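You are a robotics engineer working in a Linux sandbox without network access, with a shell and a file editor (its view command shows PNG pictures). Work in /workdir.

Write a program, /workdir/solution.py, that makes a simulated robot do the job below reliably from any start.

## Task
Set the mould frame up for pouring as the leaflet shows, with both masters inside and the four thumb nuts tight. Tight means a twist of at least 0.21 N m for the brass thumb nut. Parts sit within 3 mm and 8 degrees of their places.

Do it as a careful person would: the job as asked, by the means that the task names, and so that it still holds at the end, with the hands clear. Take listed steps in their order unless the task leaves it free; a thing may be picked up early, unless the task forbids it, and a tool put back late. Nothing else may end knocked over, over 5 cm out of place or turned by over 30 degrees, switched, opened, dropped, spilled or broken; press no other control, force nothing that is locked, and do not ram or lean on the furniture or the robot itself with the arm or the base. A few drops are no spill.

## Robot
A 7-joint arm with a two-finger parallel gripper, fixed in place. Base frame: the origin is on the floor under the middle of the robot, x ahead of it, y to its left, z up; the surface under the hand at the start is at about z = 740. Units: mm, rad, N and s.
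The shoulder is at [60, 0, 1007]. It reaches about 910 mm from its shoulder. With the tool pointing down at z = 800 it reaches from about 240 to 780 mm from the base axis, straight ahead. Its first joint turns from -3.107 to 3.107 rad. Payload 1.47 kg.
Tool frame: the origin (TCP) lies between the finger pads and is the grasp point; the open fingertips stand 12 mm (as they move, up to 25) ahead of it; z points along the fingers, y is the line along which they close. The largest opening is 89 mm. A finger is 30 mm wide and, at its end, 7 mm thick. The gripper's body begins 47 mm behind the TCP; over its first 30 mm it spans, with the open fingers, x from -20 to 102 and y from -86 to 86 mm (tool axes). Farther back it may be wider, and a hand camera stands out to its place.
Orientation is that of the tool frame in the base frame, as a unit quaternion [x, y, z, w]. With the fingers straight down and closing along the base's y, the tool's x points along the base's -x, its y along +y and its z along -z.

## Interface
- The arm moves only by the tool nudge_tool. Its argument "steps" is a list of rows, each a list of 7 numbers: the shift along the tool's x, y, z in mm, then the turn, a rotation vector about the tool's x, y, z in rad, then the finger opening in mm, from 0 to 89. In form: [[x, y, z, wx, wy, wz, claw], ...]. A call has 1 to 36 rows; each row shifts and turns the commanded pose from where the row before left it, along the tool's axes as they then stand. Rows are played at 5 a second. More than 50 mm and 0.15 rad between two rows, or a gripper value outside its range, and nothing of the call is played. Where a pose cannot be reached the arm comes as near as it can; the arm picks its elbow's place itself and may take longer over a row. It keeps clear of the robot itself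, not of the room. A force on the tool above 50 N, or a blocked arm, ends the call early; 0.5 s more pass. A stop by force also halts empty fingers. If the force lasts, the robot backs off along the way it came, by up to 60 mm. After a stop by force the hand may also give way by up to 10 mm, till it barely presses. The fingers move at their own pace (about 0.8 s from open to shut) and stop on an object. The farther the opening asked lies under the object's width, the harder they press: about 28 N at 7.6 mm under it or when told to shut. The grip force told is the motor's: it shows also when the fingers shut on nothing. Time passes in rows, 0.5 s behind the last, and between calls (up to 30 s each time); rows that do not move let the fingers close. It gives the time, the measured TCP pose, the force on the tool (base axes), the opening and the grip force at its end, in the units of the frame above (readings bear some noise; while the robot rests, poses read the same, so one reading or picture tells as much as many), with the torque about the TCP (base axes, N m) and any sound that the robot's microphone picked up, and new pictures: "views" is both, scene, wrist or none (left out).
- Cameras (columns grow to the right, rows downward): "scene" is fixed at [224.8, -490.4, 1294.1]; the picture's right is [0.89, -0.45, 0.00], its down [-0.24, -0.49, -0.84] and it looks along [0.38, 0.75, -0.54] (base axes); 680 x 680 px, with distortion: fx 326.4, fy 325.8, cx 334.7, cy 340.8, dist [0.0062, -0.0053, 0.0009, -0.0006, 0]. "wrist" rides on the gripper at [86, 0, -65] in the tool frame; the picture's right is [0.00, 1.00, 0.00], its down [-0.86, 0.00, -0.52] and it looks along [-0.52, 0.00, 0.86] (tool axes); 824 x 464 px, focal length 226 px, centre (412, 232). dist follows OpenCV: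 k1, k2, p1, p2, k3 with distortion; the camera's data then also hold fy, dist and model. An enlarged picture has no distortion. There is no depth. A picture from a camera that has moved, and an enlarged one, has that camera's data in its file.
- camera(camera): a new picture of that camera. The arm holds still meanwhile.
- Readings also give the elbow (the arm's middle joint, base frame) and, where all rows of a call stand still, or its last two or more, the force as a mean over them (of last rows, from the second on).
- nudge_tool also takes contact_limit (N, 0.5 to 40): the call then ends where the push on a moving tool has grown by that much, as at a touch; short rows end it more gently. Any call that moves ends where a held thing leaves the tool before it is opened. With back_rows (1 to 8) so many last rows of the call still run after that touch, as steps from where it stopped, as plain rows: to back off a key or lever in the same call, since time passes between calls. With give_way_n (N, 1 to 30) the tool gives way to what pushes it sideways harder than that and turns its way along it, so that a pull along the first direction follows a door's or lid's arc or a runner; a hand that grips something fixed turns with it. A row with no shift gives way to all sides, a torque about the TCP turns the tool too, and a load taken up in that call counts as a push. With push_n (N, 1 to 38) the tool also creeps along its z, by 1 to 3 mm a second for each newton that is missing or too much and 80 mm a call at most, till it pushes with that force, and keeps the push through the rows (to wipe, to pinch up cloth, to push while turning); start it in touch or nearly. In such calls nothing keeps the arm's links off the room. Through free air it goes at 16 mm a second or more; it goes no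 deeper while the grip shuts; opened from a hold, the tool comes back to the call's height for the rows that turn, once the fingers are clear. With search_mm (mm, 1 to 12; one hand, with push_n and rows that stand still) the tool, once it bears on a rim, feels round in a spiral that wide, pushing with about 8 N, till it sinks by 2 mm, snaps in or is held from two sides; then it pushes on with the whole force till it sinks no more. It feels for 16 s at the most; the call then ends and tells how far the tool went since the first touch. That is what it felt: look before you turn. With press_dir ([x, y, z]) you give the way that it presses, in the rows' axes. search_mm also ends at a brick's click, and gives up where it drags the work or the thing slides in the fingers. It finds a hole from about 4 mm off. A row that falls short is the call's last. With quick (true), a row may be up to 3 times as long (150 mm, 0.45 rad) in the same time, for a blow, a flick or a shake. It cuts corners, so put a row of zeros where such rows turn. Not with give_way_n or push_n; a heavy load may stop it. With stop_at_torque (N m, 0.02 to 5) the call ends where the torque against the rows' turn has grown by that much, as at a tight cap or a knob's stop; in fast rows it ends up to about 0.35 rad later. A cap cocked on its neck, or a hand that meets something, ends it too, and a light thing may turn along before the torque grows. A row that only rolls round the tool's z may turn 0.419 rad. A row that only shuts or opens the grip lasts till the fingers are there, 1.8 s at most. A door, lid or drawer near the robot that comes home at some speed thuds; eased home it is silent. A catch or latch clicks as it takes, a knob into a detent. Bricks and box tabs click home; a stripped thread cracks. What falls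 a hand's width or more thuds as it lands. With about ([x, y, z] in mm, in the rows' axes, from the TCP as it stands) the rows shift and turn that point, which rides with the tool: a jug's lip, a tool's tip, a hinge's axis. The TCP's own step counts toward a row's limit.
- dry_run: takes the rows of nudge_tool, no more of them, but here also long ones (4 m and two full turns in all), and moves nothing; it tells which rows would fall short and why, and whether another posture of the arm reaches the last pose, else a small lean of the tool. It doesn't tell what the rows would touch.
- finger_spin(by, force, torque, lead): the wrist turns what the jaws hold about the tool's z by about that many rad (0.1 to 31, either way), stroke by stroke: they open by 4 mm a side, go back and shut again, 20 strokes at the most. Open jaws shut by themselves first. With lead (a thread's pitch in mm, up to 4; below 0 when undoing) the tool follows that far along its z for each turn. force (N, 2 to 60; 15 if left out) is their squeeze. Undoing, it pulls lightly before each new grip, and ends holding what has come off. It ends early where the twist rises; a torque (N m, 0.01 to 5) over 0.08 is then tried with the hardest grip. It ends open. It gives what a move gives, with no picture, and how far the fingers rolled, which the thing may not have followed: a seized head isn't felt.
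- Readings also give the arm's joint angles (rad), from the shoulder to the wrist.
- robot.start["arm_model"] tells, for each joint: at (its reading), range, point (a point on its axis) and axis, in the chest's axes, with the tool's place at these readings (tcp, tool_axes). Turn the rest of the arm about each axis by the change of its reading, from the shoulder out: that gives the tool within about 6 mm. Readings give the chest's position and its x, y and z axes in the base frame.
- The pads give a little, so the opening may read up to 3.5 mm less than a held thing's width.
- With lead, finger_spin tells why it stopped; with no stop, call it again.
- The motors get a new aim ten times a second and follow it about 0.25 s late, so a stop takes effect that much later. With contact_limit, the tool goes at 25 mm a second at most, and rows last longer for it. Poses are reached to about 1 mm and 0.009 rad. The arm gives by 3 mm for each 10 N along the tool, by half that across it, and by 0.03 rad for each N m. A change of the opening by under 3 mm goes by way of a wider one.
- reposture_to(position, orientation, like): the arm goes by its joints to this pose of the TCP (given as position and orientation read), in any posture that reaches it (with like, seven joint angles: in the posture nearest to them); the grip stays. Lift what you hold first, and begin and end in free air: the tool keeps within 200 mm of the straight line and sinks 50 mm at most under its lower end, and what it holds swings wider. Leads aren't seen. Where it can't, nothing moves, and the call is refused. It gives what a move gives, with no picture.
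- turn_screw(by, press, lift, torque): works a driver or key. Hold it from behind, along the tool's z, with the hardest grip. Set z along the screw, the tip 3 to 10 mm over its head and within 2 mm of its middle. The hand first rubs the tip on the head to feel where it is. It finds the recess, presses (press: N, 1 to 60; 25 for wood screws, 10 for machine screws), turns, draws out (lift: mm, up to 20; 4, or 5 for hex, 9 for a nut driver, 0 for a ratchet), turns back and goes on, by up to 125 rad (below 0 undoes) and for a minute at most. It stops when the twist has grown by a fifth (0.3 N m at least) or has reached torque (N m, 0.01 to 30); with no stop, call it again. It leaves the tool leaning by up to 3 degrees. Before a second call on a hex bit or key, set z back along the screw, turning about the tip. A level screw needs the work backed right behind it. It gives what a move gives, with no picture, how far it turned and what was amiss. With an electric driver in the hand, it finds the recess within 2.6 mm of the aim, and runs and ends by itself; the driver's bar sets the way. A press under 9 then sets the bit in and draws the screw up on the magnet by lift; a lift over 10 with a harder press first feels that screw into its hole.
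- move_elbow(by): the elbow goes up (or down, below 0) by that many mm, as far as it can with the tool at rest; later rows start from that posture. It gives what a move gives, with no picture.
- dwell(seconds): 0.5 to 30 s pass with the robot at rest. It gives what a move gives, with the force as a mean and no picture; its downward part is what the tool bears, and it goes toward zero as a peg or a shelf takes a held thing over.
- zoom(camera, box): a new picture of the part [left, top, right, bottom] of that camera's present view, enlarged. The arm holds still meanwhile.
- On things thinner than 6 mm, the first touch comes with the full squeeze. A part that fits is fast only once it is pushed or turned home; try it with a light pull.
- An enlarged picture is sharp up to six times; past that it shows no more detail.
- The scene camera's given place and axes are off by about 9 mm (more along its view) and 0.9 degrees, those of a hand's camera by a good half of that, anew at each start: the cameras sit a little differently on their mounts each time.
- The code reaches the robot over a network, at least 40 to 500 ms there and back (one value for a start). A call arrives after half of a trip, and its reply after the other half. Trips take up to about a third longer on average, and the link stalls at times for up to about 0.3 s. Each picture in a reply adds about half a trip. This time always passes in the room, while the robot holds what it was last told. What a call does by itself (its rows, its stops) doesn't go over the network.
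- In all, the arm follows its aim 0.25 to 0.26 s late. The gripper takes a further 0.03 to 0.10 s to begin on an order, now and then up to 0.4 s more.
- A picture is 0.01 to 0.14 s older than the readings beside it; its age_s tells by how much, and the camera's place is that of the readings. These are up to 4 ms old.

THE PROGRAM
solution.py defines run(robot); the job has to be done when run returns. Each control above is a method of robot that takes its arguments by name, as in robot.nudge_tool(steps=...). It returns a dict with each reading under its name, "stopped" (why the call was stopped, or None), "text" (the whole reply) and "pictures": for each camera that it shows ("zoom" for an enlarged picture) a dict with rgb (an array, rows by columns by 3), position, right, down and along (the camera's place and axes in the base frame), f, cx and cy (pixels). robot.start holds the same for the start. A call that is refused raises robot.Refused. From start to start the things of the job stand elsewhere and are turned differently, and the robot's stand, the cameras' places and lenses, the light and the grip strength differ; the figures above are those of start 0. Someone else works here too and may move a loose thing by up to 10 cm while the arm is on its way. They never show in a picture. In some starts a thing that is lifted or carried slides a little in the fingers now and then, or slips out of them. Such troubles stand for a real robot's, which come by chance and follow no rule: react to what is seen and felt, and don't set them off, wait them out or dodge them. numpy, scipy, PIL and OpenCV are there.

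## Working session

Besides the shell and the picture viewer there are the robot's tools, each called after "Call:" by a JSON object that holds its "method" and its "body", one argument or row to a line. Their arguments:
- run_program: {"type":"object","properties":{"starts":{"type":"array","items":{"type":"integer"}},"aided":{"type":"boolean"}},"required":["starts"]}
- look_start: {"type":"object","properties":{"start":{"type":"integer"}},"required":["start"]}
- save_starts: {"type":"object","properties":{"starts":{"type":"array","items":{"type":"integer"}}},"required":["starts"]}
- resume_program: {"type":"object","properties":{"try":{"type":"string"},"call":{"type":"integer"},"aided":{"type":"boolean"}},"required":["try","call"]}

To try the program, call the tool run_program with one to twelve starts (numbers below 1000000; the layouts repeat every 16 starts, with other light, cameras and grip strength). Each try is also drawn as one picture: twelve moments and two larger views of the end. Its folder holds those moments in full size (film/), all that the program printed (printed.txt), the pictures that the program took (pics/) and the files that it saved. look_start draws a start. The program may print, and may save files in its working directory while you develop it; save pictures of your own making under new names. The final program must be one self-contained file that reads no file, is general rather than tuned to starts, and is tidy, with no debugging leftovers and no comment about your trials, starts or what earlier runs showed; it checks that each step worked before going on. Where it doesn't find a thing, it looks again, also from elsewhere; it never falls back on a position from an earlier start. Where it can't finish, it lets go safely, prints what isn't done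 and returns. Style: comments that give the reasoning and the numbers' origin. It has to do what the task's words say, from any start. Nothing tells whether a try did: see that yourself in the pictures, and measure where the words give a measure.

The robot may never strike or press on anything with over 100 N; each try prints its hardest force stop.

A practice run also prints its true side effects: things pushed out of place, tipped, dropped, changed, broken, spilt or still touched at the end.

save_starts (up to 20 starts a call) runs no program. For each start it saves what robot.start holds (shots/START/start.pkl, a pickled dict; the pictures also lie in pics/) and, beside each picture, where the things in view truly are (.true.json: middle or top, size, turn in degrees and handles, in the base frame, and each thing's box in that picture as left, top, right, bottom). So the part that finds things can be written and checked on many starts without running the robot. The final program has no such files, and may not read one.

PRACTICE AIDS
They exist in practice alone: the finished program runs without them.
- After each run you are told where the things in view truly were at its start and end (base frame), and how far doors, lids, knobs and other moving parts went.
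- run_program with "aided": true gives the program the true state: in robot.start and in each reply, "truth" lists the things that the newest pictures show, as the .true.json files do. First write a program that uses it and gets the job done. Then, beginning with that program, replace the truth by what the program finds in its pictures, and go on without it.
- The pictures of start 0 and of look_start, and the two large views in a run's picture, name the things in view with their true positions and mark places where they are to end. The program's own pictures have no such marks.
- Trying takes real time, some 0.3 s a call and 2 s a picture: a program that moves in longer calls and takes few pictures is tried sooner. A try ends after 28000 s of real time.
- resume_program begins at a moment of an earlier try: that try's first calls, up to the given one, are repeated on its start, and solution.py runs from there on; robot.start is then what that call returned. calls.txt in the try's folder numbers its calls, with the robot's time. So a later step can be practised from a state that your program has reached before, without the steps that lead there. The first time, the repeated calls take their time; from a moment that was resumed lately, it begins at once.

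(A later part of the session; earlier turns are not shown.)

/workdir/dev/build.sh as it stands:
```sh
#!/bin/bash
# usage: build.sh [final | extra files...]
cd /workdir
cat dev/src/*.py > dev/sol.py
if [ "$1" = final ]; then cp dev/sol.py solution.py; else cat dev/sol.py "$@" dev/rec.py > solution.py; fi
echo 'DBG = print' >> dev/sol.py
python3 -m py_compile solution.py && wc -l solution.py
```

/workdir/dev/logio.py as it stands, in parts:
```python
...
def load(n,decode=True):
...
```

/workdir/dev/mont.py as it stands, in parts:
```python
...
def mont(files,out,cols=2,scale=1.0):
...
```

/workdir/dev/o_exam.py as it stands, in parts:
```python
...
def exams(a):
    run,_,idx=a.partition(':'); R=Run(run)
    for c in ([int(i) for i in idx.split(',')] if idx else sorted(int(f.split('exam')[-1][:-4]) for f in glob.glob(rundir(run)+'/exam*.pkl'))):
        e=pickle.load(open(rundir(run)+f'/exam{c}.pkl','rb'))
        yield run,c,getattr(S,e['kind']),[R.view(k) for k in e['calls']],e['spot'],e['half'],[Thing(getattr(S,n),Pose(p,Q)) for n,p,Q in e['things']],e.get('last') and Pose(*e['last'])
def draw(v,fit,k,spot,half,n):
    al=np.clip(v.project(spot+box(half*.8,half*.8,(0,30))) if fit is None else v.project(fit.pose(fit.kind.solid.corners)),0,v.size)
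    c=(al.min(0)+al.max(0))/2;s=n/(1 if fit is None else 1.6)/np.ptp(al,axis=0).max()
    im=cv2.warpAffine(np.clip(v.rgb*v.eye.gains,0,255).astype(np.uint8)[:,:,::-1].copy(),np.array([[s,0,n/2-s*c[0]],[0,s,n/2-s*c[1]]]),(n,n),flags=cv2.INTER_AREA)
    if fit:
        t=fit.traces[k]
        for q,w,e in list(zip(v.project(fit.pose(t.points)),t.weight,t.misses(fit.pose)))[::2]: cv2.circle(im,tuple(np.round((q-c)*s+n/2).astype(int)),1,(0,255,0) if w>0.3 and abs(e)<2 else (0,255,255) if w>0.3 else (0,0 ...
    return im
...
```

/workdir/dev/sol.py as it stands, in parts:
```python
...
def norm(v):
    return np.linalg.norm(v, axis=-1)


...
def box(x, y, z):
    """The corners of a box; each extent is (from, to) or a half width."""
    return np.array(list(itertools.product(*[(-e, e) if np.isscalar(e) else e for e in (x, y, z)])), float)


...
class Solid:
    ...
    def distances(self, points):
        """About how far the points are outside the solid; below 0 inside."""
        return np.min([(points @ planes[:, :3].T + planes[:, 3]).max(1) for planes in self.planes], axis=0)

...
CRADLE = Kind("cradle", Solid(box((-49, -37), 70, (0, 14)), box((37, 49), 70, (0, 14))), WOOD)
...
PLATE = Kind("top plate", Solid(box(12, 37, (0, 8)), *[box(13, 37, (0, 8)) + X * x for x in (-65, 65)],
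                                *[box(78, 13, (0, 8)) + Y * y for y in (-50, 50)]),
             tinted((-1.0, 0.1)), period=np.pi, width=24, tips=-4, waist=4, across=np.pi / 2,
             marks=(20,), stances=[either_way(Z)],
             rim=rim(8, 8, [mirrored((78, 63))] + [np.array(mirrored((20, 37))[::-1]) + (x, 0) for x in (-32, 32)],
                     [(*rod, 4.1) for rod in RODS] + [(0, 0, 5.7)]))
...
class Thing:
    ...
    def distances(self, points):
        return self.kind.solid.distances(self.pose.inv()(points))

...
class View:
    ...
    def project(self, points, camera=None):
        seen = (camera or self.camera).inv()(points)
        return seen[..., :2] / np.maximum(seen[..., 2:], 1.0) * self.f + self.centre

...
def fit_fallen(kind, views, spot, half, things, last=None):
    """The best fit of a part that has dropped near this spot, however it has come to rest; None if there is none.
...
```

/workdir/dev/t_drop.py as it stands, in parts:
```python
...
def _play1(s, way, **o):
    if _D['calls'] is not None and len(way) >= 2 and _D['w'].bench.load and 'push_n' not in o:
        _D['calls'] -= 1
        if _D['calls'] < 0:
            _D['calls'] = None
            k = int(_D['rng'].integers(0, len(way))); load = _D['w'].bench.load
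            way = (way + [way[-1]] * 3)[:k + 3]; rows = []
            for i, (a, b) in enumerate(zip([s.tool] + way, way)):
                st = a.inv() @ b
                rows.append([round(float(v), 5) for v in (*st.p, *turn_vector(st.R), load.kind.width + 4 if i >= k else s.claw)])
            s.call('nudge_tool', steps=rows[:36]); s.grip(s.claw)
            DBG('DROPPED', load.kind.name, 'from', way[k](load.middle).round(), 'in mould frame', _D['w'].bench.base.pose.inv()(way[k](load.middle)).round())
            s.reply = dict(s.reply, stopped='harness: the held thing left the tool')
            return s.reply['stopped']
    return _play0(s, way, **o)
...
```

```bash
cd /workdir/dev && sed -i 's/load.kind.width + 4/load.width + 4/' t_drop.py && ./build.sh dev/t_drop.py
```

```text
2189 solution.py
```

Call:
{"method": "run_program", "body": {
  "starts": [14,1,4,9,12,2],
  "aided": true
}}

```text
start 14: the program ran to its end; ended at 1190 s after 906 calls; force stops 0; side effects: none; picture: runs/032_start14/film.png
truly, at the start (base frame, mm): mould frame base middle [479.0, 371.0, 788.0], turned -50.0 degrees; toadstool master middle [393.0, 282.0, 762.0], turned -177.0 degrees; acorn master middle [556.0, 97.0, 762.0], turned -68.0 degrees; blue register key middle [325.0, 380.0, 751.0], turned -141.0 degrees; blue register key middle [767.0, 123.0, 751.0], turned -33.0 degrees; blue register key middle [340.0, 300.0, 751.0], turned -169.0 degrees; blue register key middle [869.0, 311.0, 751.0], turned 169.0 degrees; slotted corner post middle [265.0, 354.0, 770.0], turned -92.0 degrees; slotted corner post middle [198.0, 478.0, 770.0], turned -95.0 degrees; slotted corner post middle [125.0, 502.0, 770.0], turned -66.0 degrees;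 slotted corner post middle [455.0, 235.0, 770.0], turned -113.0 degrees; short acrylic wall middle [559.0, 211.0, 778.0], turned -51.0 degrees; short acrylic wall middle [588.0, 235.0, 778.0], turned -51.0 degrees; long acrylic wall middle [617.0, 258.0, 778.0], turned -51.0 degrees; long acrylic wall middle [646.0, 281.0, 778.0], turned -51.0 degrees; teal top plate middle [324.0, 515.0, 758.0], turned -40.0 degrees
truly, at the end (base frame, mm): mould frame base middle [479.0, 371.0, 788.0], turned -50.0 degrees; toadstool master middle [465.0, 388.0, 779.0], turned 52.0 degrees; acorn master middle [495.0, 352.0, 779.0], turned -27.0 degrees; blue register key middle [477.0, 420.0, 768.0], turned -106.0 degrees; blue register key middle [482.0, 321.0, 768.0], turned 89.0 degrees; blue register key middle [431.0, 383.0, 768.0], turned -72.0 degrees; blue register key middle [527.0, 359.0, 768.0], turned -91.0 degrees; slotted corner post middle [399.0, 389.0, 787.0], turned -144.0 degrees; slotted corner post middle [482.0, 289.0, 787.0], turned -140.0 degrees; slotted corner post middle [559.0, 352.0, 787.0], turned 122.0 degrees; slotted corner post middle [477.0, 453.0, 787.0], turned 129.0 degrees; short acrylic wall middle [511.0, 202.0, 747.0], turned -57.0 degrees; short acrylic wall middle [587.0, 234.0, 778.0], turned -51.0 degrees; long acrylic wall middle [616.0, 257.0, 778.0], turned -51.0 degrees; long acrylic wall middle [645.0, 280.0, 778.0], turned -51.0 degrees; teal top plate middle [324.0, 515.0, 758.0], turned -40.0 degrees
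Stopped: the hand can't get at the short wall.
 11 troubles

start 1: the program ran to its end; ended at 1482 s after 950 calls; force stops 0; side effects: none; picture: runs/032_start1/film.png
truly, at the start (base frame, mm): mould frame base middle [380.0, 338.0, 788.0], turned -51.0 degrees; toadstool master middle [320.0, 206.0, 762.0], turned -157.0 degrees; acorn master middle [404.0, 99.0, 762.0], turned -170.0 degrees; blue register key middle [533.0, 96.0, 751.0], turned -42.0 degrees; blue register key middle [539.0, 0.0, 751.0], turned 60.0 degrees; blue register key middle [377.0, 158.0, 751.0], turned -4.0 degrees; blue register key middle [712.0, 155.0, 751.0], turned 43.0 degrees; slotted corner post middle [138.0, 525.0, 770.0], turned 142.0 degrees; slotted corner post middle [124.0, 350.0, 770.0], turned -167.0 degrees; slotted corner post middle [90.0, 398.0, 770.0], turned 46.0 degrees; slotted corner post middle [229.0, 294.0, 770.0], turned -65.0 degrees; short acrylic wall middle [466.0, 162.0, 778.0], turned -51.0 degrees; short acrylic wall middle [495.0, 185.0, 778.0], turned -51.0 degrees; long acrylic wall middle [523.0, 209.0, 778.0], turned -51.0 degrees; long acrylic wall middle [552.0, 232.0, 778.0], turned -51.0 degrees; teal top plate middle [201.0, 431.0, 758.0], turned -43.0 degrees
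truly, at the end (base frame, mm): mould frame base middle [380.0, 338.0, 788.0], turned -51.0 degrees; toadstool master middle [366.0, 355.0, 779.0], turned 10.0 degrees; acorn master middle [396.0, 319.0, 779.0], turned -11.0 degrees; blue register key middle [382.0, 288.0, 768.0], turned 72.0 degrees; blue register key middle [377.0, 388.0, 768.0], turned 164.0 degrees; blue register key middle [331.0, 349.0, 768.0], turned -61.0 degrees; blue register key middle [429.0, 326.0, 768.0], turned 44.0 degrees; slotted corner post middle [460.0, 319.0, 787.0], turned -51.0 degrees; slotted corner post middle [378.0, 420.0, 787.0], turned -141.0 degrees; slotted corner post middle [382.0, 255.0, 787.0], turned 39.0 degrees; slotted corner post middle [300.0, 357.0, 787.0], turned -141.0 degrees; short acrylic wall middle [443.0, 145.0, 754.0], turned -51.0 degrees; short acrylic wall middle [502.0, -45.0, 742.0], turned -2.0 degrees; long acrylic wall middle [523.0, 209.0, 778.0], turned -51.0 degrees; long acrylic wall middle [552.0, 232.0, 778.0], turned -51.0 degrees; teal top plate middle [201.0, 431.0, 758.0], turned -43.0 degrees
Stopped: the hand can't get at the short wall.
 11 troubles

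start 4: the program ran to its end; ended at 1444 s after 1040 calls; force stops 0; side effects: none; picture: runs/032_start4/film.png
truly, at the start (base frame, mm): mould frame base middle [458.0, -43.0, 788.0], turned -88.0 degrees; toadstool master middle [287.0, -54.0, 762.0], turned 148.0 degrees; acorn master middle [325.0, 4.0, 762.0], turned 116.0 degrees; blue register key middle [335.0, -92.0, 751.0], turned 57.0 degrees; blue register key middle [310.0, -177.0, 751.0], turned 55.0 degrees; blue register key middle [526.0, -329.0, 751.0], turned 37.0 degrees; blue register key middle [389.0, -368.0, 751.0], turned -74.0 degrees; slotted corner post middle [294.0, 172.0, 770.0], turned -118.0 degrees; slotted corner post middle [321.0, 101.0, 770.0], turned 74.0 degrees; slotted corner post middle [467.0, 288.0, 770.0], turned 168.0 degrees; slotted corner post middle [327.0, 54.0, 770.0], turned 72.0 degrees; short acrylic wall middle [368.0, -240.0, 778.0], turned -97.0 degrees; short acrylic wall middle [405.0, -245.0, 778.0], turned -97.0 degrees; long acrylic wall middle [441.0, -249.0, 778.0], turned -97.0 degrees; long acrylic wall middle [478.0, -254.0, 778.0], turned -97.0 degrees; teal top plate middle [464.0, 168.0, 758.0], turned -85.0 degrees
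truly, at the end (base frame, mm): mould frame base middle [458.0, -43.0, 788.0], turned -88.0 degrees; orange pouring cone middle [641.0, 240.0, 765.0], turned -38.0 degrees; brass thumb nut middle [464.0, -420.0, 747.0], turned -126.0 degrees; brass thumb nut middle [337.0, -403.0, 747.0], turned 10.0 degrees; teal toddler t-shirt middle [403.0, -681.0, 773.0], its own corners (two of the hem, then the upper outer ends) [[369.0, -698.0, 747.0], [354.0, -635.0, 742.0], [362.0, -618.0, 741.0], [469.0, -727.0, 741.0]], the middle of its top edge [385.0, -650.0, 781.0], 21% lying open; slotted wall holder middle [422.0, -247.0, 750.0], turned -97.0 degrees
Stopped: no top plate is to be seen.
 9 troubles

start 9: the program ran to its end; ended at 1546 s after 1082 calls; force stops 0; side effects: frame wall is still touched; picture: runs/032_start9/film.png
truly, at the start (base frame, mm): mould frame base middle [382.0, 281.0, 788.0], turned -36.0 degrees; toadstool master middle [396.0, 80.0, 762.0], turned 82.0 degrees; acorn master middle [568.0, 50.0, 762.0], turned -42.0 degrees; blue register key middle [277.0, 209.0, 751.0], turned -138.0 degrees; blue register key middle [511.0, -20.0, 751.0], turned -92.0 degrees; blue register key middle [298.0, 147.0, 751.0], turned -66.0 degrees; blue register key middle [431.0, 45.0, 751.0], turned -172.0 degrees; slotted corner post middle [107.0, 391.0, 770.0], turned 21.0 degrees; slotted corner post middle [117.0, 474.0, 770.0], turned -143.0 degrees; slotted corner post middle [141.0, 363.0, 770.0], turned -29.0 degrees; slotted corner post middle [346.0, 633.0, 770.0], turned 103.0 degrees; short acrylic wall middle [498.0, 128.0, 778.0], turned -45.0 degrees; short acrylic wall middle [524.0, 154.0, 778.0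], turned -45.0 degrees; long acrylic wall middle [550.0, 180.0, 778.0], turned -45.0 degrees; long acrylic wall middle [576.0, 206.0, 778.0], turned -45.0 degrees; teal top plate middle [241.0, 425.0, 758.0], turned -36.0 degrees
truly, at the end (base frame, mm): mould frame base middle [382.0, 281.0, 788.0], turned -36.0 degrees; toadstool master middle [364.0, 293.0, 779.0], turned -26.0 degrees; acorn master middle [401.0, 266.0, 779.0], turned 12.0 degrees; blue register key middle [367.0, 329.0, 768.0], turned -95.0 degrees; blue register key middle [432.0, 282.0, 768.0], turned 61.0 degrees; blue register key middle [332.0, 281.0, 768.0], turned -95.0 degrees; blue register key middle [396.0, 234.0, 768.0], turned -59.0 degrees; slotted corner post middle [359.0, 360.0, 787.0], turned -39.0 degrees; slotted corner post middle [404.0, 202.0, 787.0], turned -126.0 degrees; slotted corner post middle [299.0, 279.0, 787.0], turned -123.0 degrees; slotted corner post middle [463.0, 283.0, 787.0], turned 53.0 degrees; short acrylic wall middle [329.0, 320.0, 787.0], turned 53.0 degrees; short acrylic wall middle [465.0, 214.0, 754.0], turned 34.0 degrees; long acrylic wall middle [578.0, 213.0, 819.0], turned 58.0 degrees; long acrylic wall middle [583.0, 218.0, 777.0], turned -43.0 degrees; teal top plate middle [241.0, 425.0, 758.0], turned -36.0 degrees
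Stopped: the long wall finds no way into its place.
 Stopped: the long wall finds no way into its place.
 10 troubles

start 12: the program ran to its end; ended at 1690 s after 1013 calls; force stops 0; side effects: none; picture: runs/032_start12/film.png
truly, at the start (base frame, mm): mould frame base middle [396.0, 378.0, 788.0], turned -136.0 degrees; toadstool master middle [311.0, 269.0, 762.0], turned 160.0 degrees; acorn master middle [359.0, 230.0, 762.0], turned -46.0 degrees; blue register key middle [506.0, 46.0, 751.0], turned 152.0 degrees; blue register key middle [470.0, 106.0, 751.0], turned -36.0 degrees; blue register key middle [634.0, 133.0, 751.0], turned 30.0 degrees; blue register key middle [428.0, 133.0, 751.0], turned -57.0 degrees; slotted corner post middle [246.0, 346.0, 770.0], turned 47.0 degrees; slotted corner post middle [236.0, 280.0, 770.0], turned -124.0 degrees; slotted corner post middle [137.0, 425.0, 770.0], turned -101.0 degrees; slotted corner post middle [397.0, 188.0, 770.0], turned 9.0 degrees; short acrylic wall middle [483.0, 189.0, 778.0], turned -33.0 degrees; short acrylic wall middle [503.0, 220.0, 778.0], turned -33.0 degrees; long acrylic wall middle [523.0, 251.0, 778.0], turned -33.0 degrees; long acrylic wall middle [544.0, 282.0, 778.0], turned -33.0 degrees; teal top plate middle [242.0, 532.0, 758.0], turned -69.0 degrees
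truly, at the end (base frame, mm): mould frame base middle [395.0, 379.0, 788.0], turned -136.0 degrees; toadstool master middle [411.0, 395.0, 779.0], turned 164.0 degrees; acorn master middle [379.0, 362.0, 779.0], turned 50.0 degrees; blue register key middle [445.0, 384.0, 768.0], turned -63.0 degrees; blue register key middle [388.0, 329.0, 768.0], turned 103.0 degrees; slotted corner post middle [314.0, 369.0, 787.0], turned 42.0 degrees; slotted corner post middle [408.0, 460.0, 787.0], turned -46.0 degrees; slotted corner post middle [383.0, 297.0, 787.0], turned -135.0 degrees; slotted corner post middle [477.0, 388.0, 787.0], turned -47.0 degrees; short acrylic wall middle [442.0, 424.0, 787.0], turned 134.0 degrees; short acrylic wall middle [348.0, 333.0, 787.0], turned 134.0 degrees; long acrylic wall middle [361.0, 414.0, 787.0], turned 44.0 degrees; long acrylic wall middle [430.0, 343.0, 787.0], turned 44.0 degrees; teal top plate middle [395.0, 379.0, 821.0], turned 44.0 degrees; brass thumb nut middle [383.0, 297.0, 832.0], turned 78.0 degrees; brass thumb nut middle [710.0, 307.0, 747.0], turned 157.0 degrees
8 troubles

start 2: the program ran to its end; ended at 1345 s after 864 calls; force stops 0; side effects: frame toadstool is still touched; picture: runs/032_start2/film.png
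truly, at the start (base frame, mm): mould frame base middle [448.0, -69.0, 788.0], turned -92.0 degrees; toadstool master middle [299.0, -168.0, 762.0], turned 58.0 degrees; acorn master middle [324.0, -9.0, 762.0], turned 31.0 degrees; blue register key middle [346.0, -95.0, 751.0], turned 174.0 degrees; blue register key middle [423.0, -200.0, 751.0], turned -178.0 degrees; blue register key middle [308.0, -109.0, 751.0], turned 99.0 degrees; blue register key middle [547.0, -435.0, 751.0], turned -128.0 degrees; slotted corner post middle [525.0, 238.0, 770.0], turned -177.0 degrees; slotted corner post middle [300.0, -69.0, 770.0], turned -120.0 degrees; slotted corner post middle [291.0, -242.0, 770.0], turned -126.0 degrees; slotted corner post middle [300.0, 267.0, 770.0], turned 91.0 degrees; short acrylic wall middle [402.0, -284.0, 778.0], turned -85.0 degrees; short acrylic wall middle [438.0, -280.0, 778.0], turned -85.0 degrees; long acrylic wall middle [475.0, -277.0, 778.0], turned -85.0 degrees; long acrylic wall middle [512.0, -273.0, 778.0], turned -85.0 degrees; teal top plate middle [399.0, 134.0, 758.0], turned -95.0 degrees
truly, at the end (base frame, mm): mould frame base middle [448.0, -69.0, 788.0], turned -92.0 degrees; toadstool master middle [97.0, 67.0, 155.0], turned -115.0 degrees; acorn master middle [448.0, -93.0, 779.0], turned -11.0 degrees; blue register key middle [479.0, -30.0, 768.0], turned -112.0 degrees; blue register key middle [417.0, -108.0, 768.0], turned 106.0 degrees; blue register key middle [419.0, -28.0, 768.0], turned 167.0 degrees; blue register key middle [477.0, -109.0, 768.0], turned -70.0 degrees; slotted corner post middle [496.0, -135.0, 787.0], turned 88.0 degrees; slotted corner post middle [400.0, -2.0, 787.0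], turned 178.0 degrees; slotted corner post middle [500.0, -6.0, 787.0], turned -91.0 degrees; slotted corner post middle [396.0, -132.0, 787.0], turned 86.0 degrees; short acrylic wall middle [457.0, -205.0, 772.0], turned -84.0 degrees; short acrylic wall middle [439.0, -280.0, 778.0], turned -85.0 degrees; long acrylic wall middle [479.0, -277.0, 778.0], turned -85.0 degrees; long acrylic wall middle [512.0, -273.0, 778.0], turned -85.0 degrees; teal top plate middle [399.0, 134.0, 758.0], turned -95.0 degrees
Stopped: the short wall is not where it was.
 9 troubles
```

```bash
cd /workdir/dev; for d in ../runs/032_start*; do echo "== ${d##*start}"; grep -E 'DROPPED|GAVE UP|TROUBLE|examined|ROOM|set down' $d/out.txt | grep -v 'harness: the' | sed 's/from .* in mould frame//' | cut -c1-125; done
```

```text
== 1
 113 DROPPED blue key  [362. -91.  71.]
 145    examined blue key [540. -32. 740.] [540.4 -36.6 747.3] 90 0.91 0.91 1.0
 165    set down 0 [246.1 551.8 756.5] [-0.3  0.1 -0.2] 36 True [ 1.7  1.  -0.3  1.2 -0.3  1.3 -0.9]
 184    examined blue key [246. 552. 740.] [230.4 566.4 747. ] 90 0.89 0.89 1.0
 202    set down 0 [245.8 551.9 753.1] [-0.7  0.1 -0. ] 28 True [ 1.6  0.9 -0.3  1.4 -0.2  1.2 -0.9]
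 277    examined blue key [713. 155. 740.] [655.6 140.  751.3] 0 0.99 0.99 1.0
 315 DROPPED acorn master  [ 24.   0. 142.]
 361    examined acorn master [367. 358. 740.] [366.1 358.  773.3] 133 0.77 0.89 0.93
 379    set down 101 [545.2  86.2 754. ] [ 0.5  0.3 -0. ] 4 True [ 1.1  0.6 -0.9  2.2  0.6  0.7 -2.3]
 398    set down 0 [544.4  85.8 763.2] [-0.4 -0.2  1.3] 36 True [ 0.6  1.2 -1.   1.2  0.9  1.9 -0.1]
 439 DROPPED toadstool master  [-10. -19. 143.]
 486    examined toadstool master [308. 257. 740.] [308.3 258.1 755.3] 81 0.73 0.73 1.0
 504    set down 0 [544.6  86.3 763.2] [-0.2  0.4  0.9] 54 True [ 0.1  0.9 -0.3  1.5  0.8  1.7 -2.7]
 572 DROPPED corner post  [-134. -111.  150.]
 618    examined corner post [291. 367. 740.] [306.6 358.2 782.8] 90 0.08 0.12 0.77
 630    examined corner post [185. 357. 740.] [188.  362.4 791.7] 0 0.77 0.77 0.89
 666 DROPPED corner post  [-230. -187.   70.]
 697    examined corner post [ 90. 398. 740.] [ 90.6 397.9 770. ] 180 0.87 0.87 1.0
 785 DROPPED short wall  [191. -45. 127.]
 833    examined short wall [446. 144. 740.] [443.7 144.8 754.8] 65 0.9 0.9 1.0
 833    MAKES ROOM thumb nut
 845 DROPPED thumb nut  [283. -73. 125.]
 877    examined thumb nut [461.  58. 740.] [461.1  58.3 747.7] 0 0.76 0.76 1.0
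 877    MAKES ROOM thumb nut
 896    set down 0 [544.1  87.2 748. ] [-0.6  1.3  1.3] 0 True [ 0.4  0.4 -0.2  2.2  0.2  0.6  1.1]
 897    MAKES ROOM short wall
 913    set down 0 [502.4 -13.  769.6] [-0.2  0.2  0.1] 0 True [ 0.3  0.2 -0.3  2.3  0.1  0.6 -0.1]
 914 TROUBLE the hand can't get at the short wall |  10.8
 914 GAVE UP short wall the hand can't get at the short wall
 914 TROUBLE the hand can't get at the short wall |  10.8
 932 TROUBLE the hand can't get at the short wall |  88.7
 949 TROUBLE the hand can't get at the short wall |  88.7
 949 GAVE UP short wall the hand can't get at the short wall
== 12
  79 DROPPED blue key  [-40. -30.  50.]
  84 TROUBLE the blue key does not sit in its place |  20.1
 129    examined blue key [413. 416. 740.] [412.8 416.3 776.3] 0 0.87 0.87 1.0
 249 DROPPED acorn master  [ 95.  54. 141.]
 279    examined acorn master [359. 255. 740.] [359.7 255.1 762.9] 0 0.94 0.94 1.0
 344 DROPPED corner post  [-40. -49. 151.]
 374    examined corner post [350. 485. 740.] [364.8 492.1 750.7] 90 0.93 0.93 1.0
 389    set down 90 [584.8 144.6 750.9] [-0.5  0.1 -0.1] 10 True [-0.2  0.6  0.4  1.9 -0.1  0.7 -1.6]
 409    set down 0 [585.1 145.1 770.5] [-0.1  0.5  0.4] 28 True [ 0.2  1.   0.1  1.1 -0.1  1.6  0. ]
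 615 DROPPED long wall  [ -0.  50. 121.]
 619 TROUBLE the long wall does not sit in its place |  10.7
 663    examined long wall [422. 331. 740.] [429.7 341.9 834.6] 168 0.89 0.89 0.97
 727 DROPPED thumb nut  [108. 311.  87.]
 757    examined thumb nut [535.  80. 740.] [534.5  80.8 747.2] 0 0.71 0.71 1.0
 834 DROPPED funnel  [-126. -199.  145.]
 879    examined funnel [366. 645. 740.] [317.7 660.4 777.2] 55 0.11 0.11 0.94
 891    examined funnel [361. 534. 740.] [303.9 534.7 761.7] 65 0.15 0.21 1.0
 904    examined funnel [304. 660. 740.] [309.4 662.2 783.5] 69 0.08 0.08 1.0
 916    examined funnel [326. 584. 740.] [319.1 650.2 784.1] 69 0.08 0.08 0.98
 916 TROUBLE no funnel is to be seen |  88.9
 962    examined funnel [366. 645. 740.] [309.6 653.  795.8] 172 0.2 0.2 0.92
 975    examined funnel [361. 534. 740.] [303.8 534.6 761.6] 66 0.15 0.21 1.0
 987    examined funnel [304. 660. 740.] [305.3 657.6 790.2] 180 0.07 0.11 0.78
1000    examined funnel [377. 304. 740.] [441.1 240.8 764.2] 8 0.04 0.04 0.93
1012    examined funnel [325. 626. 740.] [312.8 660.  782.7] 69 0.09 0.09 1.0
1012 TROUBLE no funnel is to be seen |  88.9
1012 GAVE UP funnel no funnel is to be seen
== 14
  76 DROPPED blue key  [ -35. -154.   51.]
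 121    examined blue key [357. 313. 740.] [353.1 311.5 747.1] 90 0.88 0.88 1.0
 139    set down 90 [687.4 163.1 747.2] [1.3 0.8 0.3] 0 True [ 0.3  0.8 -0.1  1.4  0.1  0.9  1.5]
 160    set down 0 [684.7 164.1 752.3] [-1.3  2.  -0. ] 28 True [0.  0.9 0.1 1.3 0.5 1.1 1.1]
 227 TROUBLE the arm was stopped on its way: stopped in row 2: the held thing left the tool; the commanded pose is now the me
 271    examined blue key [769.  64. 740.] [771.3  61.  746.9] 90 0.9 0.9 1.0
 289    set down 0 [686.4 162.1 755.1] [ 0.4 -0.1  0. ] 36 True [ 0.1  1.  -0.1  1.2  0.8  1.3  1. ]
 337    set down 0 [686.4 160.8 751.1] [ 0.3 -1.4  0.1] 68 True [-0.2  1.4  0.3  0.8  0.8  1.6 -2.2]
 379 DROPPED acorn master  [ 261. -115.  102.]
 423    examined acorn master [607. 124. 740.] [545.2 149.1 754. ] 101 0.9 0.9 1.0
 439    set down 101 [700.4 148.2 754.1] [0.4 0.3 0. ] 3 True [ 0.4  0.9 -0.2  1.3  0.1  1.  -1.2]
 458    set down 0 [686.8 162.2 763. ] [ 0.7 -0.1  1. ] 36 True [ 0.1  1.  -0.2  1.2  0.8  1.3  1. ]
 498 DROPPED toadstool master  [  7. -98. 143.]
 542    examined toadstool master [482. 395. 740.] [486.8 401.4 780.2] 81 0.76 0.76 1.0
 561    set down 0 [686.1 163.1 763. ] [-0.   0.8 -2.3] 45 False [-0.1  1.1  0.1  1.1  0.7  1.3  1. ]
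 607 DROPPED corner post  [-65. -50. 130.]
 633 DROPPED corner post  [-65.  50. 133.]
 657    examined corner post [476. 453. 740.] [476.6 452.5 786.8] 180 0.73 0.83 0.71
 666 TROUBLE the corner post does not sit in its place |  22.1
 751 DROPPED corner post  [ 64.  50. 140.]
 771 DROPPED short wall  [114. -30. 149.]
 815    examined short wall [515. 193. 740.] [511.  202.6 747.1] 82 0.9 0.9 1.0
 815    MAKES ROOM thumb nut
 825 DROPPED thumb nut  [ 187. -138.  127.]
 855    examined thumb nut [491. 141. 740.] [491.7 140.2 747.8] 0 0.74 0.74 1.0
 855    MAKES ROOM thumb nut
 871    set down 0 [687.2 162.  747.6] [ 1.  -0.3  0.9] 0 True [ 0.4  0.8 -0.2  1.4  0.2  0.9  1.1]
 872 TROUBLE the hand can't get at the short wall |  33.6
 872 GAVE UP short wall the hand can't get at the short wall
 872 TROUBLE the hand can't get at the short wall |  33.6
 889 TROUBLE the hand can't get at the short wall |  88.7
 905 TROUBLE the hand can't get at the short wall |  88.7
 905 GAVE UP short wall the hand can't get at the short wall
== 2
 110 DROPPED blue key  [-40.  30.  70.]
 115 TROUBLE the blue key does not sit in its place |  20.1
 161    examined blue key [ 428. -127.  740.] [ 428.1 -128.   771.7] 90 0.88 0.88 1.0
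 180    set down 90 [ 480.2 -385.   746.6] [-0.1 -0.3 -0.2] 0 True [-0.5  0.6 -0.3  1.8  0.2  0.7 -2.1]
 198    set down 0 [502.  115.4 752.9] [-1.2  0.4 -0. ] 28 True [ 0.2  0.4  0.3  2.2 -0.8  0.9 -0.7]
 236 DROPPED blue key  [131. -20.  82.]
 283    examined blue key [ 401. -199.  740.] [ 396.9 -197.8  746.7] 90 0.86 0.86 1.0
 301    set down 90 [ 340.6 -424.   746.4] [ 0.5  0.1 -0.4] 0 True [-0.5  0.5 -0.5  2.1  0.4  0.6  0.1]
 323    set down 0 [503.1 115.9 753.8] [-0.1  0.9 -0.1] 28 True [ 0.1  0.4  0.4  2.2 -0.9  0.9 -0.7]
 414 DROPPED toadstool master  [-14.  -9. 143.]
 461    examined toadstool master [449. -48. 740.] [443.2 -92.8 785.1] 159 0.12 0.27 0.89
 461 TROUBLE no toadstool master is to be seen |  88.7
 514    examined toadstool master [449. -48. 740.] [449.7 -91.  786.7] 170 0.14 0.27 0.92
 514 TROUBLE no toadstool master is to be seen |  88.7
 514 GAVE UP toadstool master no toadstool master is to be seen
 553 DROPPED corner post  [ 178. -153.  111.]
 603    examined corner post [ 302. -199.  740.] [ 316.1 -179.7  750.2] 90 0.78 0.78 1.0
 622    set down 0 [503.5 116.6 770. ] [0.3 1.6 0. ] 36 True [ 0.3  0.4  0.2  2.1 -0.8  1.1 -0.7]
 724 DROPPED short wall  [113. -25. 150.]
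 772    examined short wall [ 461. -197.  740.] [ 456.6 -205.1  772.4] 27 0.79 0.79 0.84
 789    examined short wall [ 457. -205.  740.] [ 456.7 -205.1  772.4] 27 0.76 0.76 0.87
 808    examined short wall [ 457. -205.  740.] [ 456.6 -205.   772.2] 27 0.75 0.75 0.88
 808 TROUBLE the short wall is not where it was |  18.3
 845    examined short wall [ 457. -205.  740.] [ 456.7 -205.   772.2] 27 0.75 0.75 0.87
 863    examined short wall [ 457. -205.  740.] [ 456.6 -205.   772.1] 27 0.78 0.78 0.87
 863 TROUBLE the short wall is not where it was |  18.3
 863 GAVE UP short wall the short wall is not where it was
== 4
  75 DROPPED blue key  [  45. -126.   51.]
 107    examined blue key [ 311. -103.  740.] [ 314.9 -101.4  747.5] 90 0.85 0.85 1.0
 126    set down 90 [ 437.1 -350.6  747.6] [0.3 0.4 0.7] 0 True [-0.8  0.5  0.1  2.1 -0.1  0.6 -1.9]
 145    set down 0 [ 436.2 -351.1  753.1] [-0.6 -0.2 -0. ] 28 True [-0.6  0.9 -0.3  1.3  0.2  1.5 -0.1]
 185 DROPPED blue key  [ 129. -153.  131.]
 219    examined blue key [ 298. -212.  740.] [ 297.6 -216.8  747.4] 90 0.85 0.85 1.0
 237    set down 90 [ 436.6 -351.1  747.2] [-0.1 -0.3  0.3] 0 True [-0.6  0.5 -0.2  2.1  0.1  0.6 -2.1]
 256    set down 0 [ 437.2 -351.9  752.6] [ 0.4 -0.9 -0. ] 28 True [-0.4  0.9 -0.5  1.3  0.4  1.5 -0.2]
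 571 DROPPED long wall  [  1. -50. 136.]
 575 TROUBLE the long wall does not sit in its place |  10.8
 622    examined long wall [373. -81. 740.] [377.4 -78.1 758.6] 80 0.71 0.71 0.96
 639    set down 90 [297.2 268.5 744.6] [ 0.5 -0.7  0. ] 22 True [ 0.7  0.1  0.2  2.5 -0.6  0.7 -0.6]
 661    set down 90 [ 403.5 -244.8  807.7] [-0.8 -0.4  0.7] 28 False [-0.1  0.4 -0.4  1.8 -0.   1.4 -0.4]
 680    examined long wall [ 404. -244.  740.] [ 412.8 -229.3  806.4] 90 0.59 0.59 0.75
 701    set down 0 [ 440.  -249.4  777.1] [ 0.7 -0.8 -0.6] 28 False [ 0.   0.2 -0.4  2.4 -0.8  0.6  2. ]
 737 DROPPED long wall  [  0.  50. 150.]
 789    examined long wall [520. -69. 740.] [517.7 -68.4 789.8] 145 0.61 0.77 0.81
 794 TROUBLE the hand touched something on its way down to the long wall | stopped in row 8: the force on the tool  19.3
 846    examined long wall [511. -69. 740.] [517.3 -71.5 784.6] 151 0.2 0.44 0.65
 860    examined long wall [ 378. -588.  740.] [ 376.6 -659.1  798.6] 89 0.07 0.07 0.77
 860 TROUBLE no long wall is to be seen |  89.0
 860 GAVE UP long wall no long wall is to be seen
 871 DROPPED top plate  [-42.   2. 128.]
 919    examined top plate [433.  30. 740.] [430.5  73.2 794. ] 138 0.31 0.7 0.94
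 931    examined top plate [445.  99. 740.] [430.2  72.3 794.4] 41 0.32 0.76 0.93
 943    examined top plate [459. -42. 740.] [415.7  41.3 802. ] 65 0.24 0.24 0.67
 956 TROUBLE no top plate is to be seen |  88.7
1003    examined top plate [433.  30. 740.] [430.3  72.5 794.5] 41 0.29 0.72 0.95
1015    examined top plate [442.  99. 740.] [430.2  73.  794.5] 139 0.29 0.69 0.94
1027    examined top plate [459. -42. 740.] [413.   58.6 796.4] 51 0.45 0.45 0.53
1039 TROUBLE no top plate is to be seen |  88.7
1039 GAVE UP top plate no top plate is to be seen
== 9
  84 DROPPED blue key  [-40. -30.  67.]
  89 TROUBLE the blue key does not sit in its place |  20.2
 134    examined blue key [215. 339. 740.] [213.6 340.1 747.2] 90 0.89 0.89 1.0
 150    set down 90 [660.9 127.  747.1] [ 0.2 -0.2  0.3] 0 True [ 0.5  0.8 -0.4  1.5  0.4  0.9 -3. ]
 169    set down 0 [631.2 100.4 753. ] [-0.4  0.9  0. ] 28 True [ 0.4  1.1 -0.6  1.   0.8  1.6  0.4]
 260 DROPPED blue key  [161. -67. 132.]
 291    examined blue key [386. 128. 740.] [387.9 125.7 747.4] 90 0.91 0.91 1.0
 307    set down 90 [632.   99.3 746.7] [ 0.5 -0.3 -0.1] 0 True [ 0.2  0.6 -0.1  1.8  0.1  0.7  1.1]
 328    set down 0 [632.1 100.1 755.8] [ 0.4  0.4 -0.1] 36 True [-0.1  1.   0.   1.2  0.5  1.4  0.8]
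 390 DROPPED toadstool master  [ 129. -153.  143.]
 420    examined toadstool master [418.  34. 740.] [379.2 -10.4 762.7] 173 0.05 0.05 1.0
 450    examined toadstool master [427.  27. 740.] [423.4 -22.6 753.8] 81 0.09 0.09 1.0
 462    examined toadstool master [395.  81. 740.] [415.   36.  755.4] 79 0.65 0.65 1.0
 481    set down 0 [587.9  58.2 763.6] [-0.3 -0.1  1.4] 12 True [ 0.7  0.8 -0.7  1.7  0.5  1.1 -0.3]
 592 DROPPED corner post  [ 19.   5. 181.]
 622    examined corner post [293. 287. 740.] [314.2 283.2 786.3] 90 0.08 0.13 0.79
 634    examined corner post [480. 196. 740.] [485.2 213.8 750.8] 90 0.93 0.93 0.91
 648    set down 90 [574.2  45.3 750.5] [ 0.5  0.9 -0.4] 10 True [ 0.4  0.4 -0.2  2.3  0.   0.3  0.4]
 664    set down 0 [588.3  58.  770.4] [ 0.1 -0.2  0.4] 28 True [ 0.3  0.9 -0.4  1.2  0.2  1.6 -0.1]
 708 DROPPED short wall  [-65.  -0. 136.]
 727 DROPPED short wall  [117.  -8. 150.]
 774    examined short wall [460. 210. 740.] [464.9 211.8 753.5] 104 0.86 0.86 0.87
 774    MAKES ROOM long wall
 792    examined long wall [550. 180. 740.] [564.2 174.9 777.5] 180 0.55 0.55 0.74
 803 DROPPED long wall  [209.  23. 150.]
 851    examined long wall [582. 182. 740.] [577.4 177.6 784.7] 155 0.27 0.27 0.87
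 865    examined long wall [ 764. -158.  740.] [ 814.5 -193.5  767.5] 28 0.06 0.06 1.0
 865    MAKES ROOM long wall
 882    examined long wall [576. 206. 740.] [582.5 183.6 779. ] 136 0.56 0.56 0.82
 889 TROUBLE there is no room to set the long wall down |  59.2
 889 GAVE UP short wall there is no room to set the long wall down
 890 TROUBLE no long wall is to be seen |  59.9
 938    examined long wall [561. 182. 740.] [581.9 184.3 779.1] 136 0.58 0.58 0.88
 951    examined long wall [ 773. -150.  740.] [ 794.7 -204.4  769.4] 180 0.08 0.08 0.97
 999 TROUBLE the long wall finds no way into its place |  59.4
1041 TROUBLE the long wall finds no way into its place |  59.4
1041 GAVE UP long wall the long wall finds no way into its place
```

```bash
cd /workdir/dev && export OMP_NUM_THREADS=1; sed -i 's/s=n\/(1 if fit is None else 1.6)/s=n\/(1 if fit is None else 1.9)/' o_exam.py; N=250 timeout 570 python3 o_exam.py 32_1:833 32_14:815 32_9:774 32_2:772 32_4:789,931; python3 - <<'E'
from logio import *
L=load('32_12',False)
for i in range(830,len(L)):
    for t in (L[i][2].get('truth') or []):
        if isinstance(t,dict) and 'cone' in t['name']: print(i,{k:t[k] for k in t if k in('centre','tilt','yaw')}); raise SystemExit
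print(type(L[-2][2].get('truth')))
E
```

```text
32_1 833 short wall (array([443.7, 144.9, 754.8]), 65, 0.9, 1.0) 5 s
32_14 815 short wall (array([511. , 202.6, 747.1]), 82, 0.88, 1.0) 4 s
32_9 774 short wall (array([464.9, 211.8, 753.5]), 104, 0.84, 0.87) 6 s
32_2 772 short wall (array([ 456.6, -205.1,  772.5]), 27, 0.79, 0.85) 5 s
32_4 789 long wall (array([517.7, -68.4, 789.8]), 145, 0.75, 0.81) 6 s
32_4 931 top plate None 4 s
<class 'list'>
```

View /tmp/m.png

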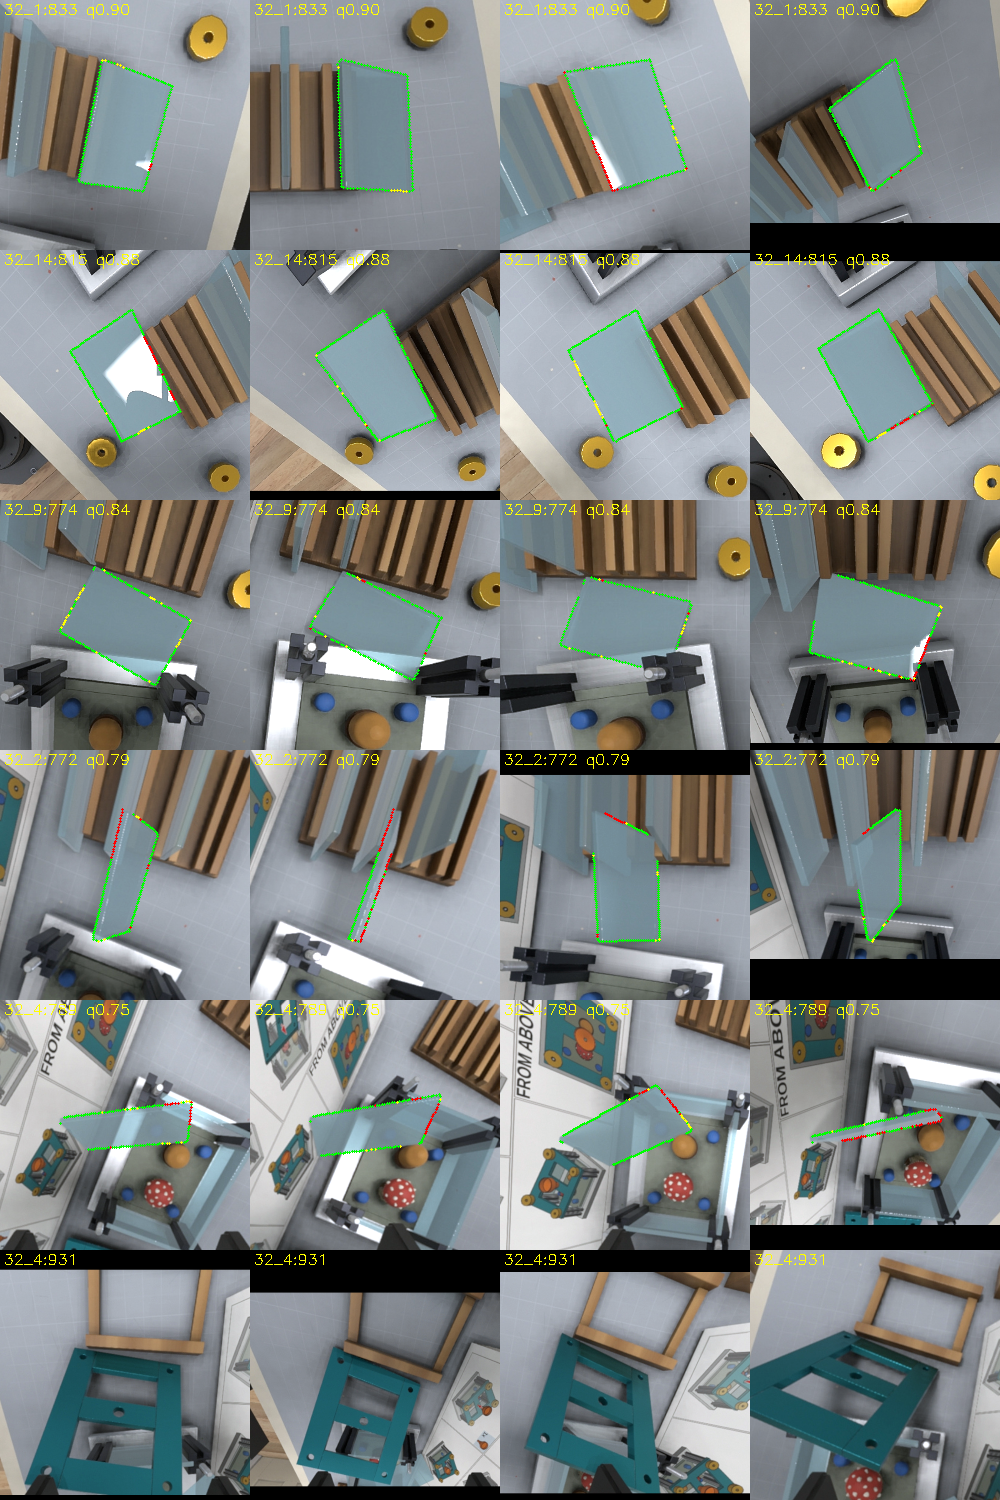

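```bash
cd /workdir/dev && export OMP_NUM_THREADS=1; sed -n '/834 DROPPED/,/916 TROUBLE/p' ../runs/032_start12/out.txt | grep -v -E "likely|fits" | cut -c1-140 | head -30; python3 - <<'E'
from logio import *
L=load('32_12',False)
print([i for i in range(835,870) if L[i][0]=='camera'])
E
cat o_pic.py
```

```text
 834 DROPPED funnel from [347. 610. 886.] in mould frame [-126. -199.  145.]
 834 TROUBLE the arm was stopped on its way: harness: the held thing left the tool | harness: the held thing left the tool 31.0
 852 survey lacks ['funnel'] 5
 867 survey lacks ['funnel'] 5
 867      lead [381. 656. 740.] [1. 1. 1.] 124
 867      lead [706. 303. 740.] [0.6 0.6 0.6 0.5] 415
 867      lead [681. 124. 740.] [0.5 0.4 0.6 0.6 0.8] 520
 867      lead [304. 660. 740.] [0.4 0.5 0.6 0.3] 139
 867      lead [366. 645. 764.] [1. 1. 1.] 112
 867      lead [375. 306. 800.] [0.  0.4 0.4 0.  0.8] 228
 867      lead [340. 607. 800.] [0. 1. 0. 0.] 76
 867      lead [323. 624. 800.] [0. 1. 0. 0.] 98
 867      lead [386. 295. 824.] [0.1 0.3 0.3 0.5 0.4] 240
 867      lead [308. 660. 824.] [0.7 0.  0. ] 137
 867      lead [394. 469. 824.] [0.  0.  0.5 0.  0.3] 72
 867      lead [326. 584. 824.] [0. 0. 1. 0.] 61
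 879    examined funnel [366. 645. 740.] [317.7 660.4 777.2] 55 0.11 0.11 0.94
 891    examined funnel [361. 534. 740.] [303.9 534.7 761.7] 65 0.15 0.21 1.0
 904    examined funnel [304. 660. 740.] [309.4 662.2 783.5] 69 0.08 0.08 1.0
 916    examined funnel [326. 584. 740.] [319.1 650.2 784.1] 69 0.08 0.08 0.98
 916 state 17 t 1529.7
 916 TROUBLE no funnel is to be seen |  88.9
[839, 842, 845, 849, 852, 855, 858, 861, 864, 867]
import sys; from logio import *; from mont import mont
ims=[]
for a in sys.argv[3:]:
    run,idx=a.split(':'); L=load(run,False)
    for i in map(int,idx.split(',')):
        while not L[i][2].get('pictures'): i-=1
        p=list(L[i][2]['pictures'].values())[-1]; im=cv2.imdecode(p['jpg'],1); im=cv2.resize(im,(824,464),interpolation=cv2.INTER_AREA); cv2.putText(im,f'{run}:{i}',(5,22),0,0.8,(0,255,255),2); ims.append(im)
mont(ims,'/tmp/m.png',int(sys.argv[1]),float(sys.argv[2]))
```

```bash
cd /workdir/dev && python3 o_pic.py 3 0.55 32_12:839,867,870,873,876,879
```

```text
(no output)
```

View /tmp/m.png

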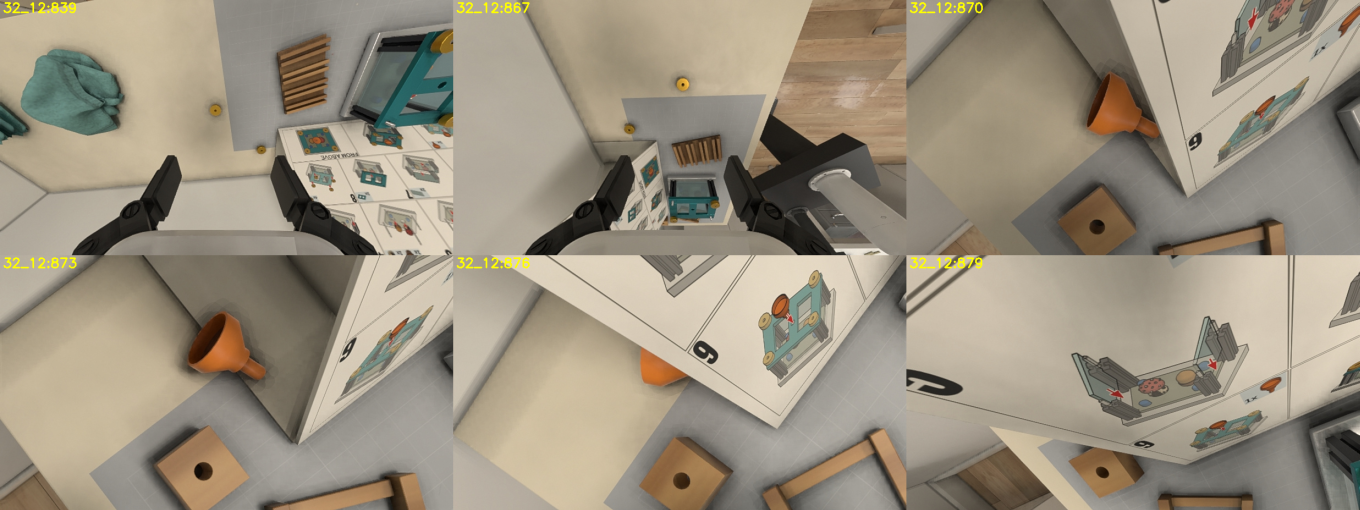

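```bash
cd /workdir/dev && export OMP_NUM_THREADS=1; cat > o_true.py <<'E'
"""o_true.py run word a b: truth of things with that word, where it changes between calls a and b"""
import sys; from logio import *
L=load(sys.argv[1],False); seen=[]
for i in range(int(sys.argv[3]),min(int(sys.argv[4]),len(L))):
    for t in (L[i][2].get('truth') or []):
        if sys.argv[2] in t['name'] and 'centre' in t and not any(np.linalg.norm(np.array(t['centre'])-s)<1.5 for s in seen):
            seen.append(np.array(t['centre'])); print(i,t['name'][:12],*[t.get(k) for k in('centre','tilt','yaw')])
E
python3 o_true.py 32_4 long 770 850; python3 o_true.py 32_4 plate 900 950;  python3 o_true.py 32_9 short 760 800; grep -E "^ (79[0-4]) " ../runs/032_start4/out.txt | cut -c1-170; cat > o_tmp.py <<'E'
from o_exam import *
for run,c,kind,V,spot,half,things,last in exams('32_4:931'):
    S.PLATE.good=0; S.DBG=lambda *a:None
    f=S.fit_fallen(kind,V,spot,half,things,last); sk=f.pose(kind.skin)
    print(f.pose(kind.solid.middle),sk[:,2].min(),[(t.kind.name[:6],t.distances(sk).min().round(1)) for t in things if t.distances(sk).min()<9])
E
python3 o_tmp.py
```

```text
770 long acrylic [408.0, -44.0, 787.0] 180 -88.0
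770 long acrylic [518.0, -68.0, 790.0] 35 -150.0
794 long acrylic [515.0, -65.0, 789.0] 43 -148.0
900 teal top pla [430.0, 73.0, 795.0] 41 -102.0
760 short acryli [329.0, 320.0, 787.0] 0 53.0
760 short acryli [465.0, 212.0, 753.0] 76 32.0
 793 long wall [518. -68. 790.] seen [0.4 0.4 0. ] 0.7 0.72 w 5 19 tilt 12 32 gap 2.7
 794 TROUBLE the hand touched something on its way down to the long wall | stopped in row 8: the force on the tool  19.3
[430.24  72.31 794.42] 739.8659166323384 [('mould ', np.float64(-1.3)), ('cradle', np.float64(-5.8)), ('corner', np.float64(8.4)), ('corner', np.float64(7.0)), ('short ', np.float64(2.8))]
```

```bash
cd /workdir/dev && export OMP_NUM_THREADS=1; cat > o_tmp.py <<'E'
from o_exam import *
ims=[]
for run,c,kind,V,spot,half,things,last in exams('32_12:891'):
    cr=[t for t in things if t.kind is CRADLE][0]
    for v in V:
        im=v.rgb[:,:,::-1].copy()
        for pc in list(CRADLE.solid.pieces)+[box(37,(50,60),(0,6)),box(37,(-60,-50),(0,6))]:
            cv2.polylines(im,[cv2.convexHull(v.project(cr.pose(pc)).astype(np.int32))],True,(0,255,0),1)
        ims.append(cv2.resize(im,(700,394),interpolation=cv2.INTER_AREA))
mont(ims,'/tmp/m.png',2)
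E
python3 o_tmp.py
```

```text
(no output)
```

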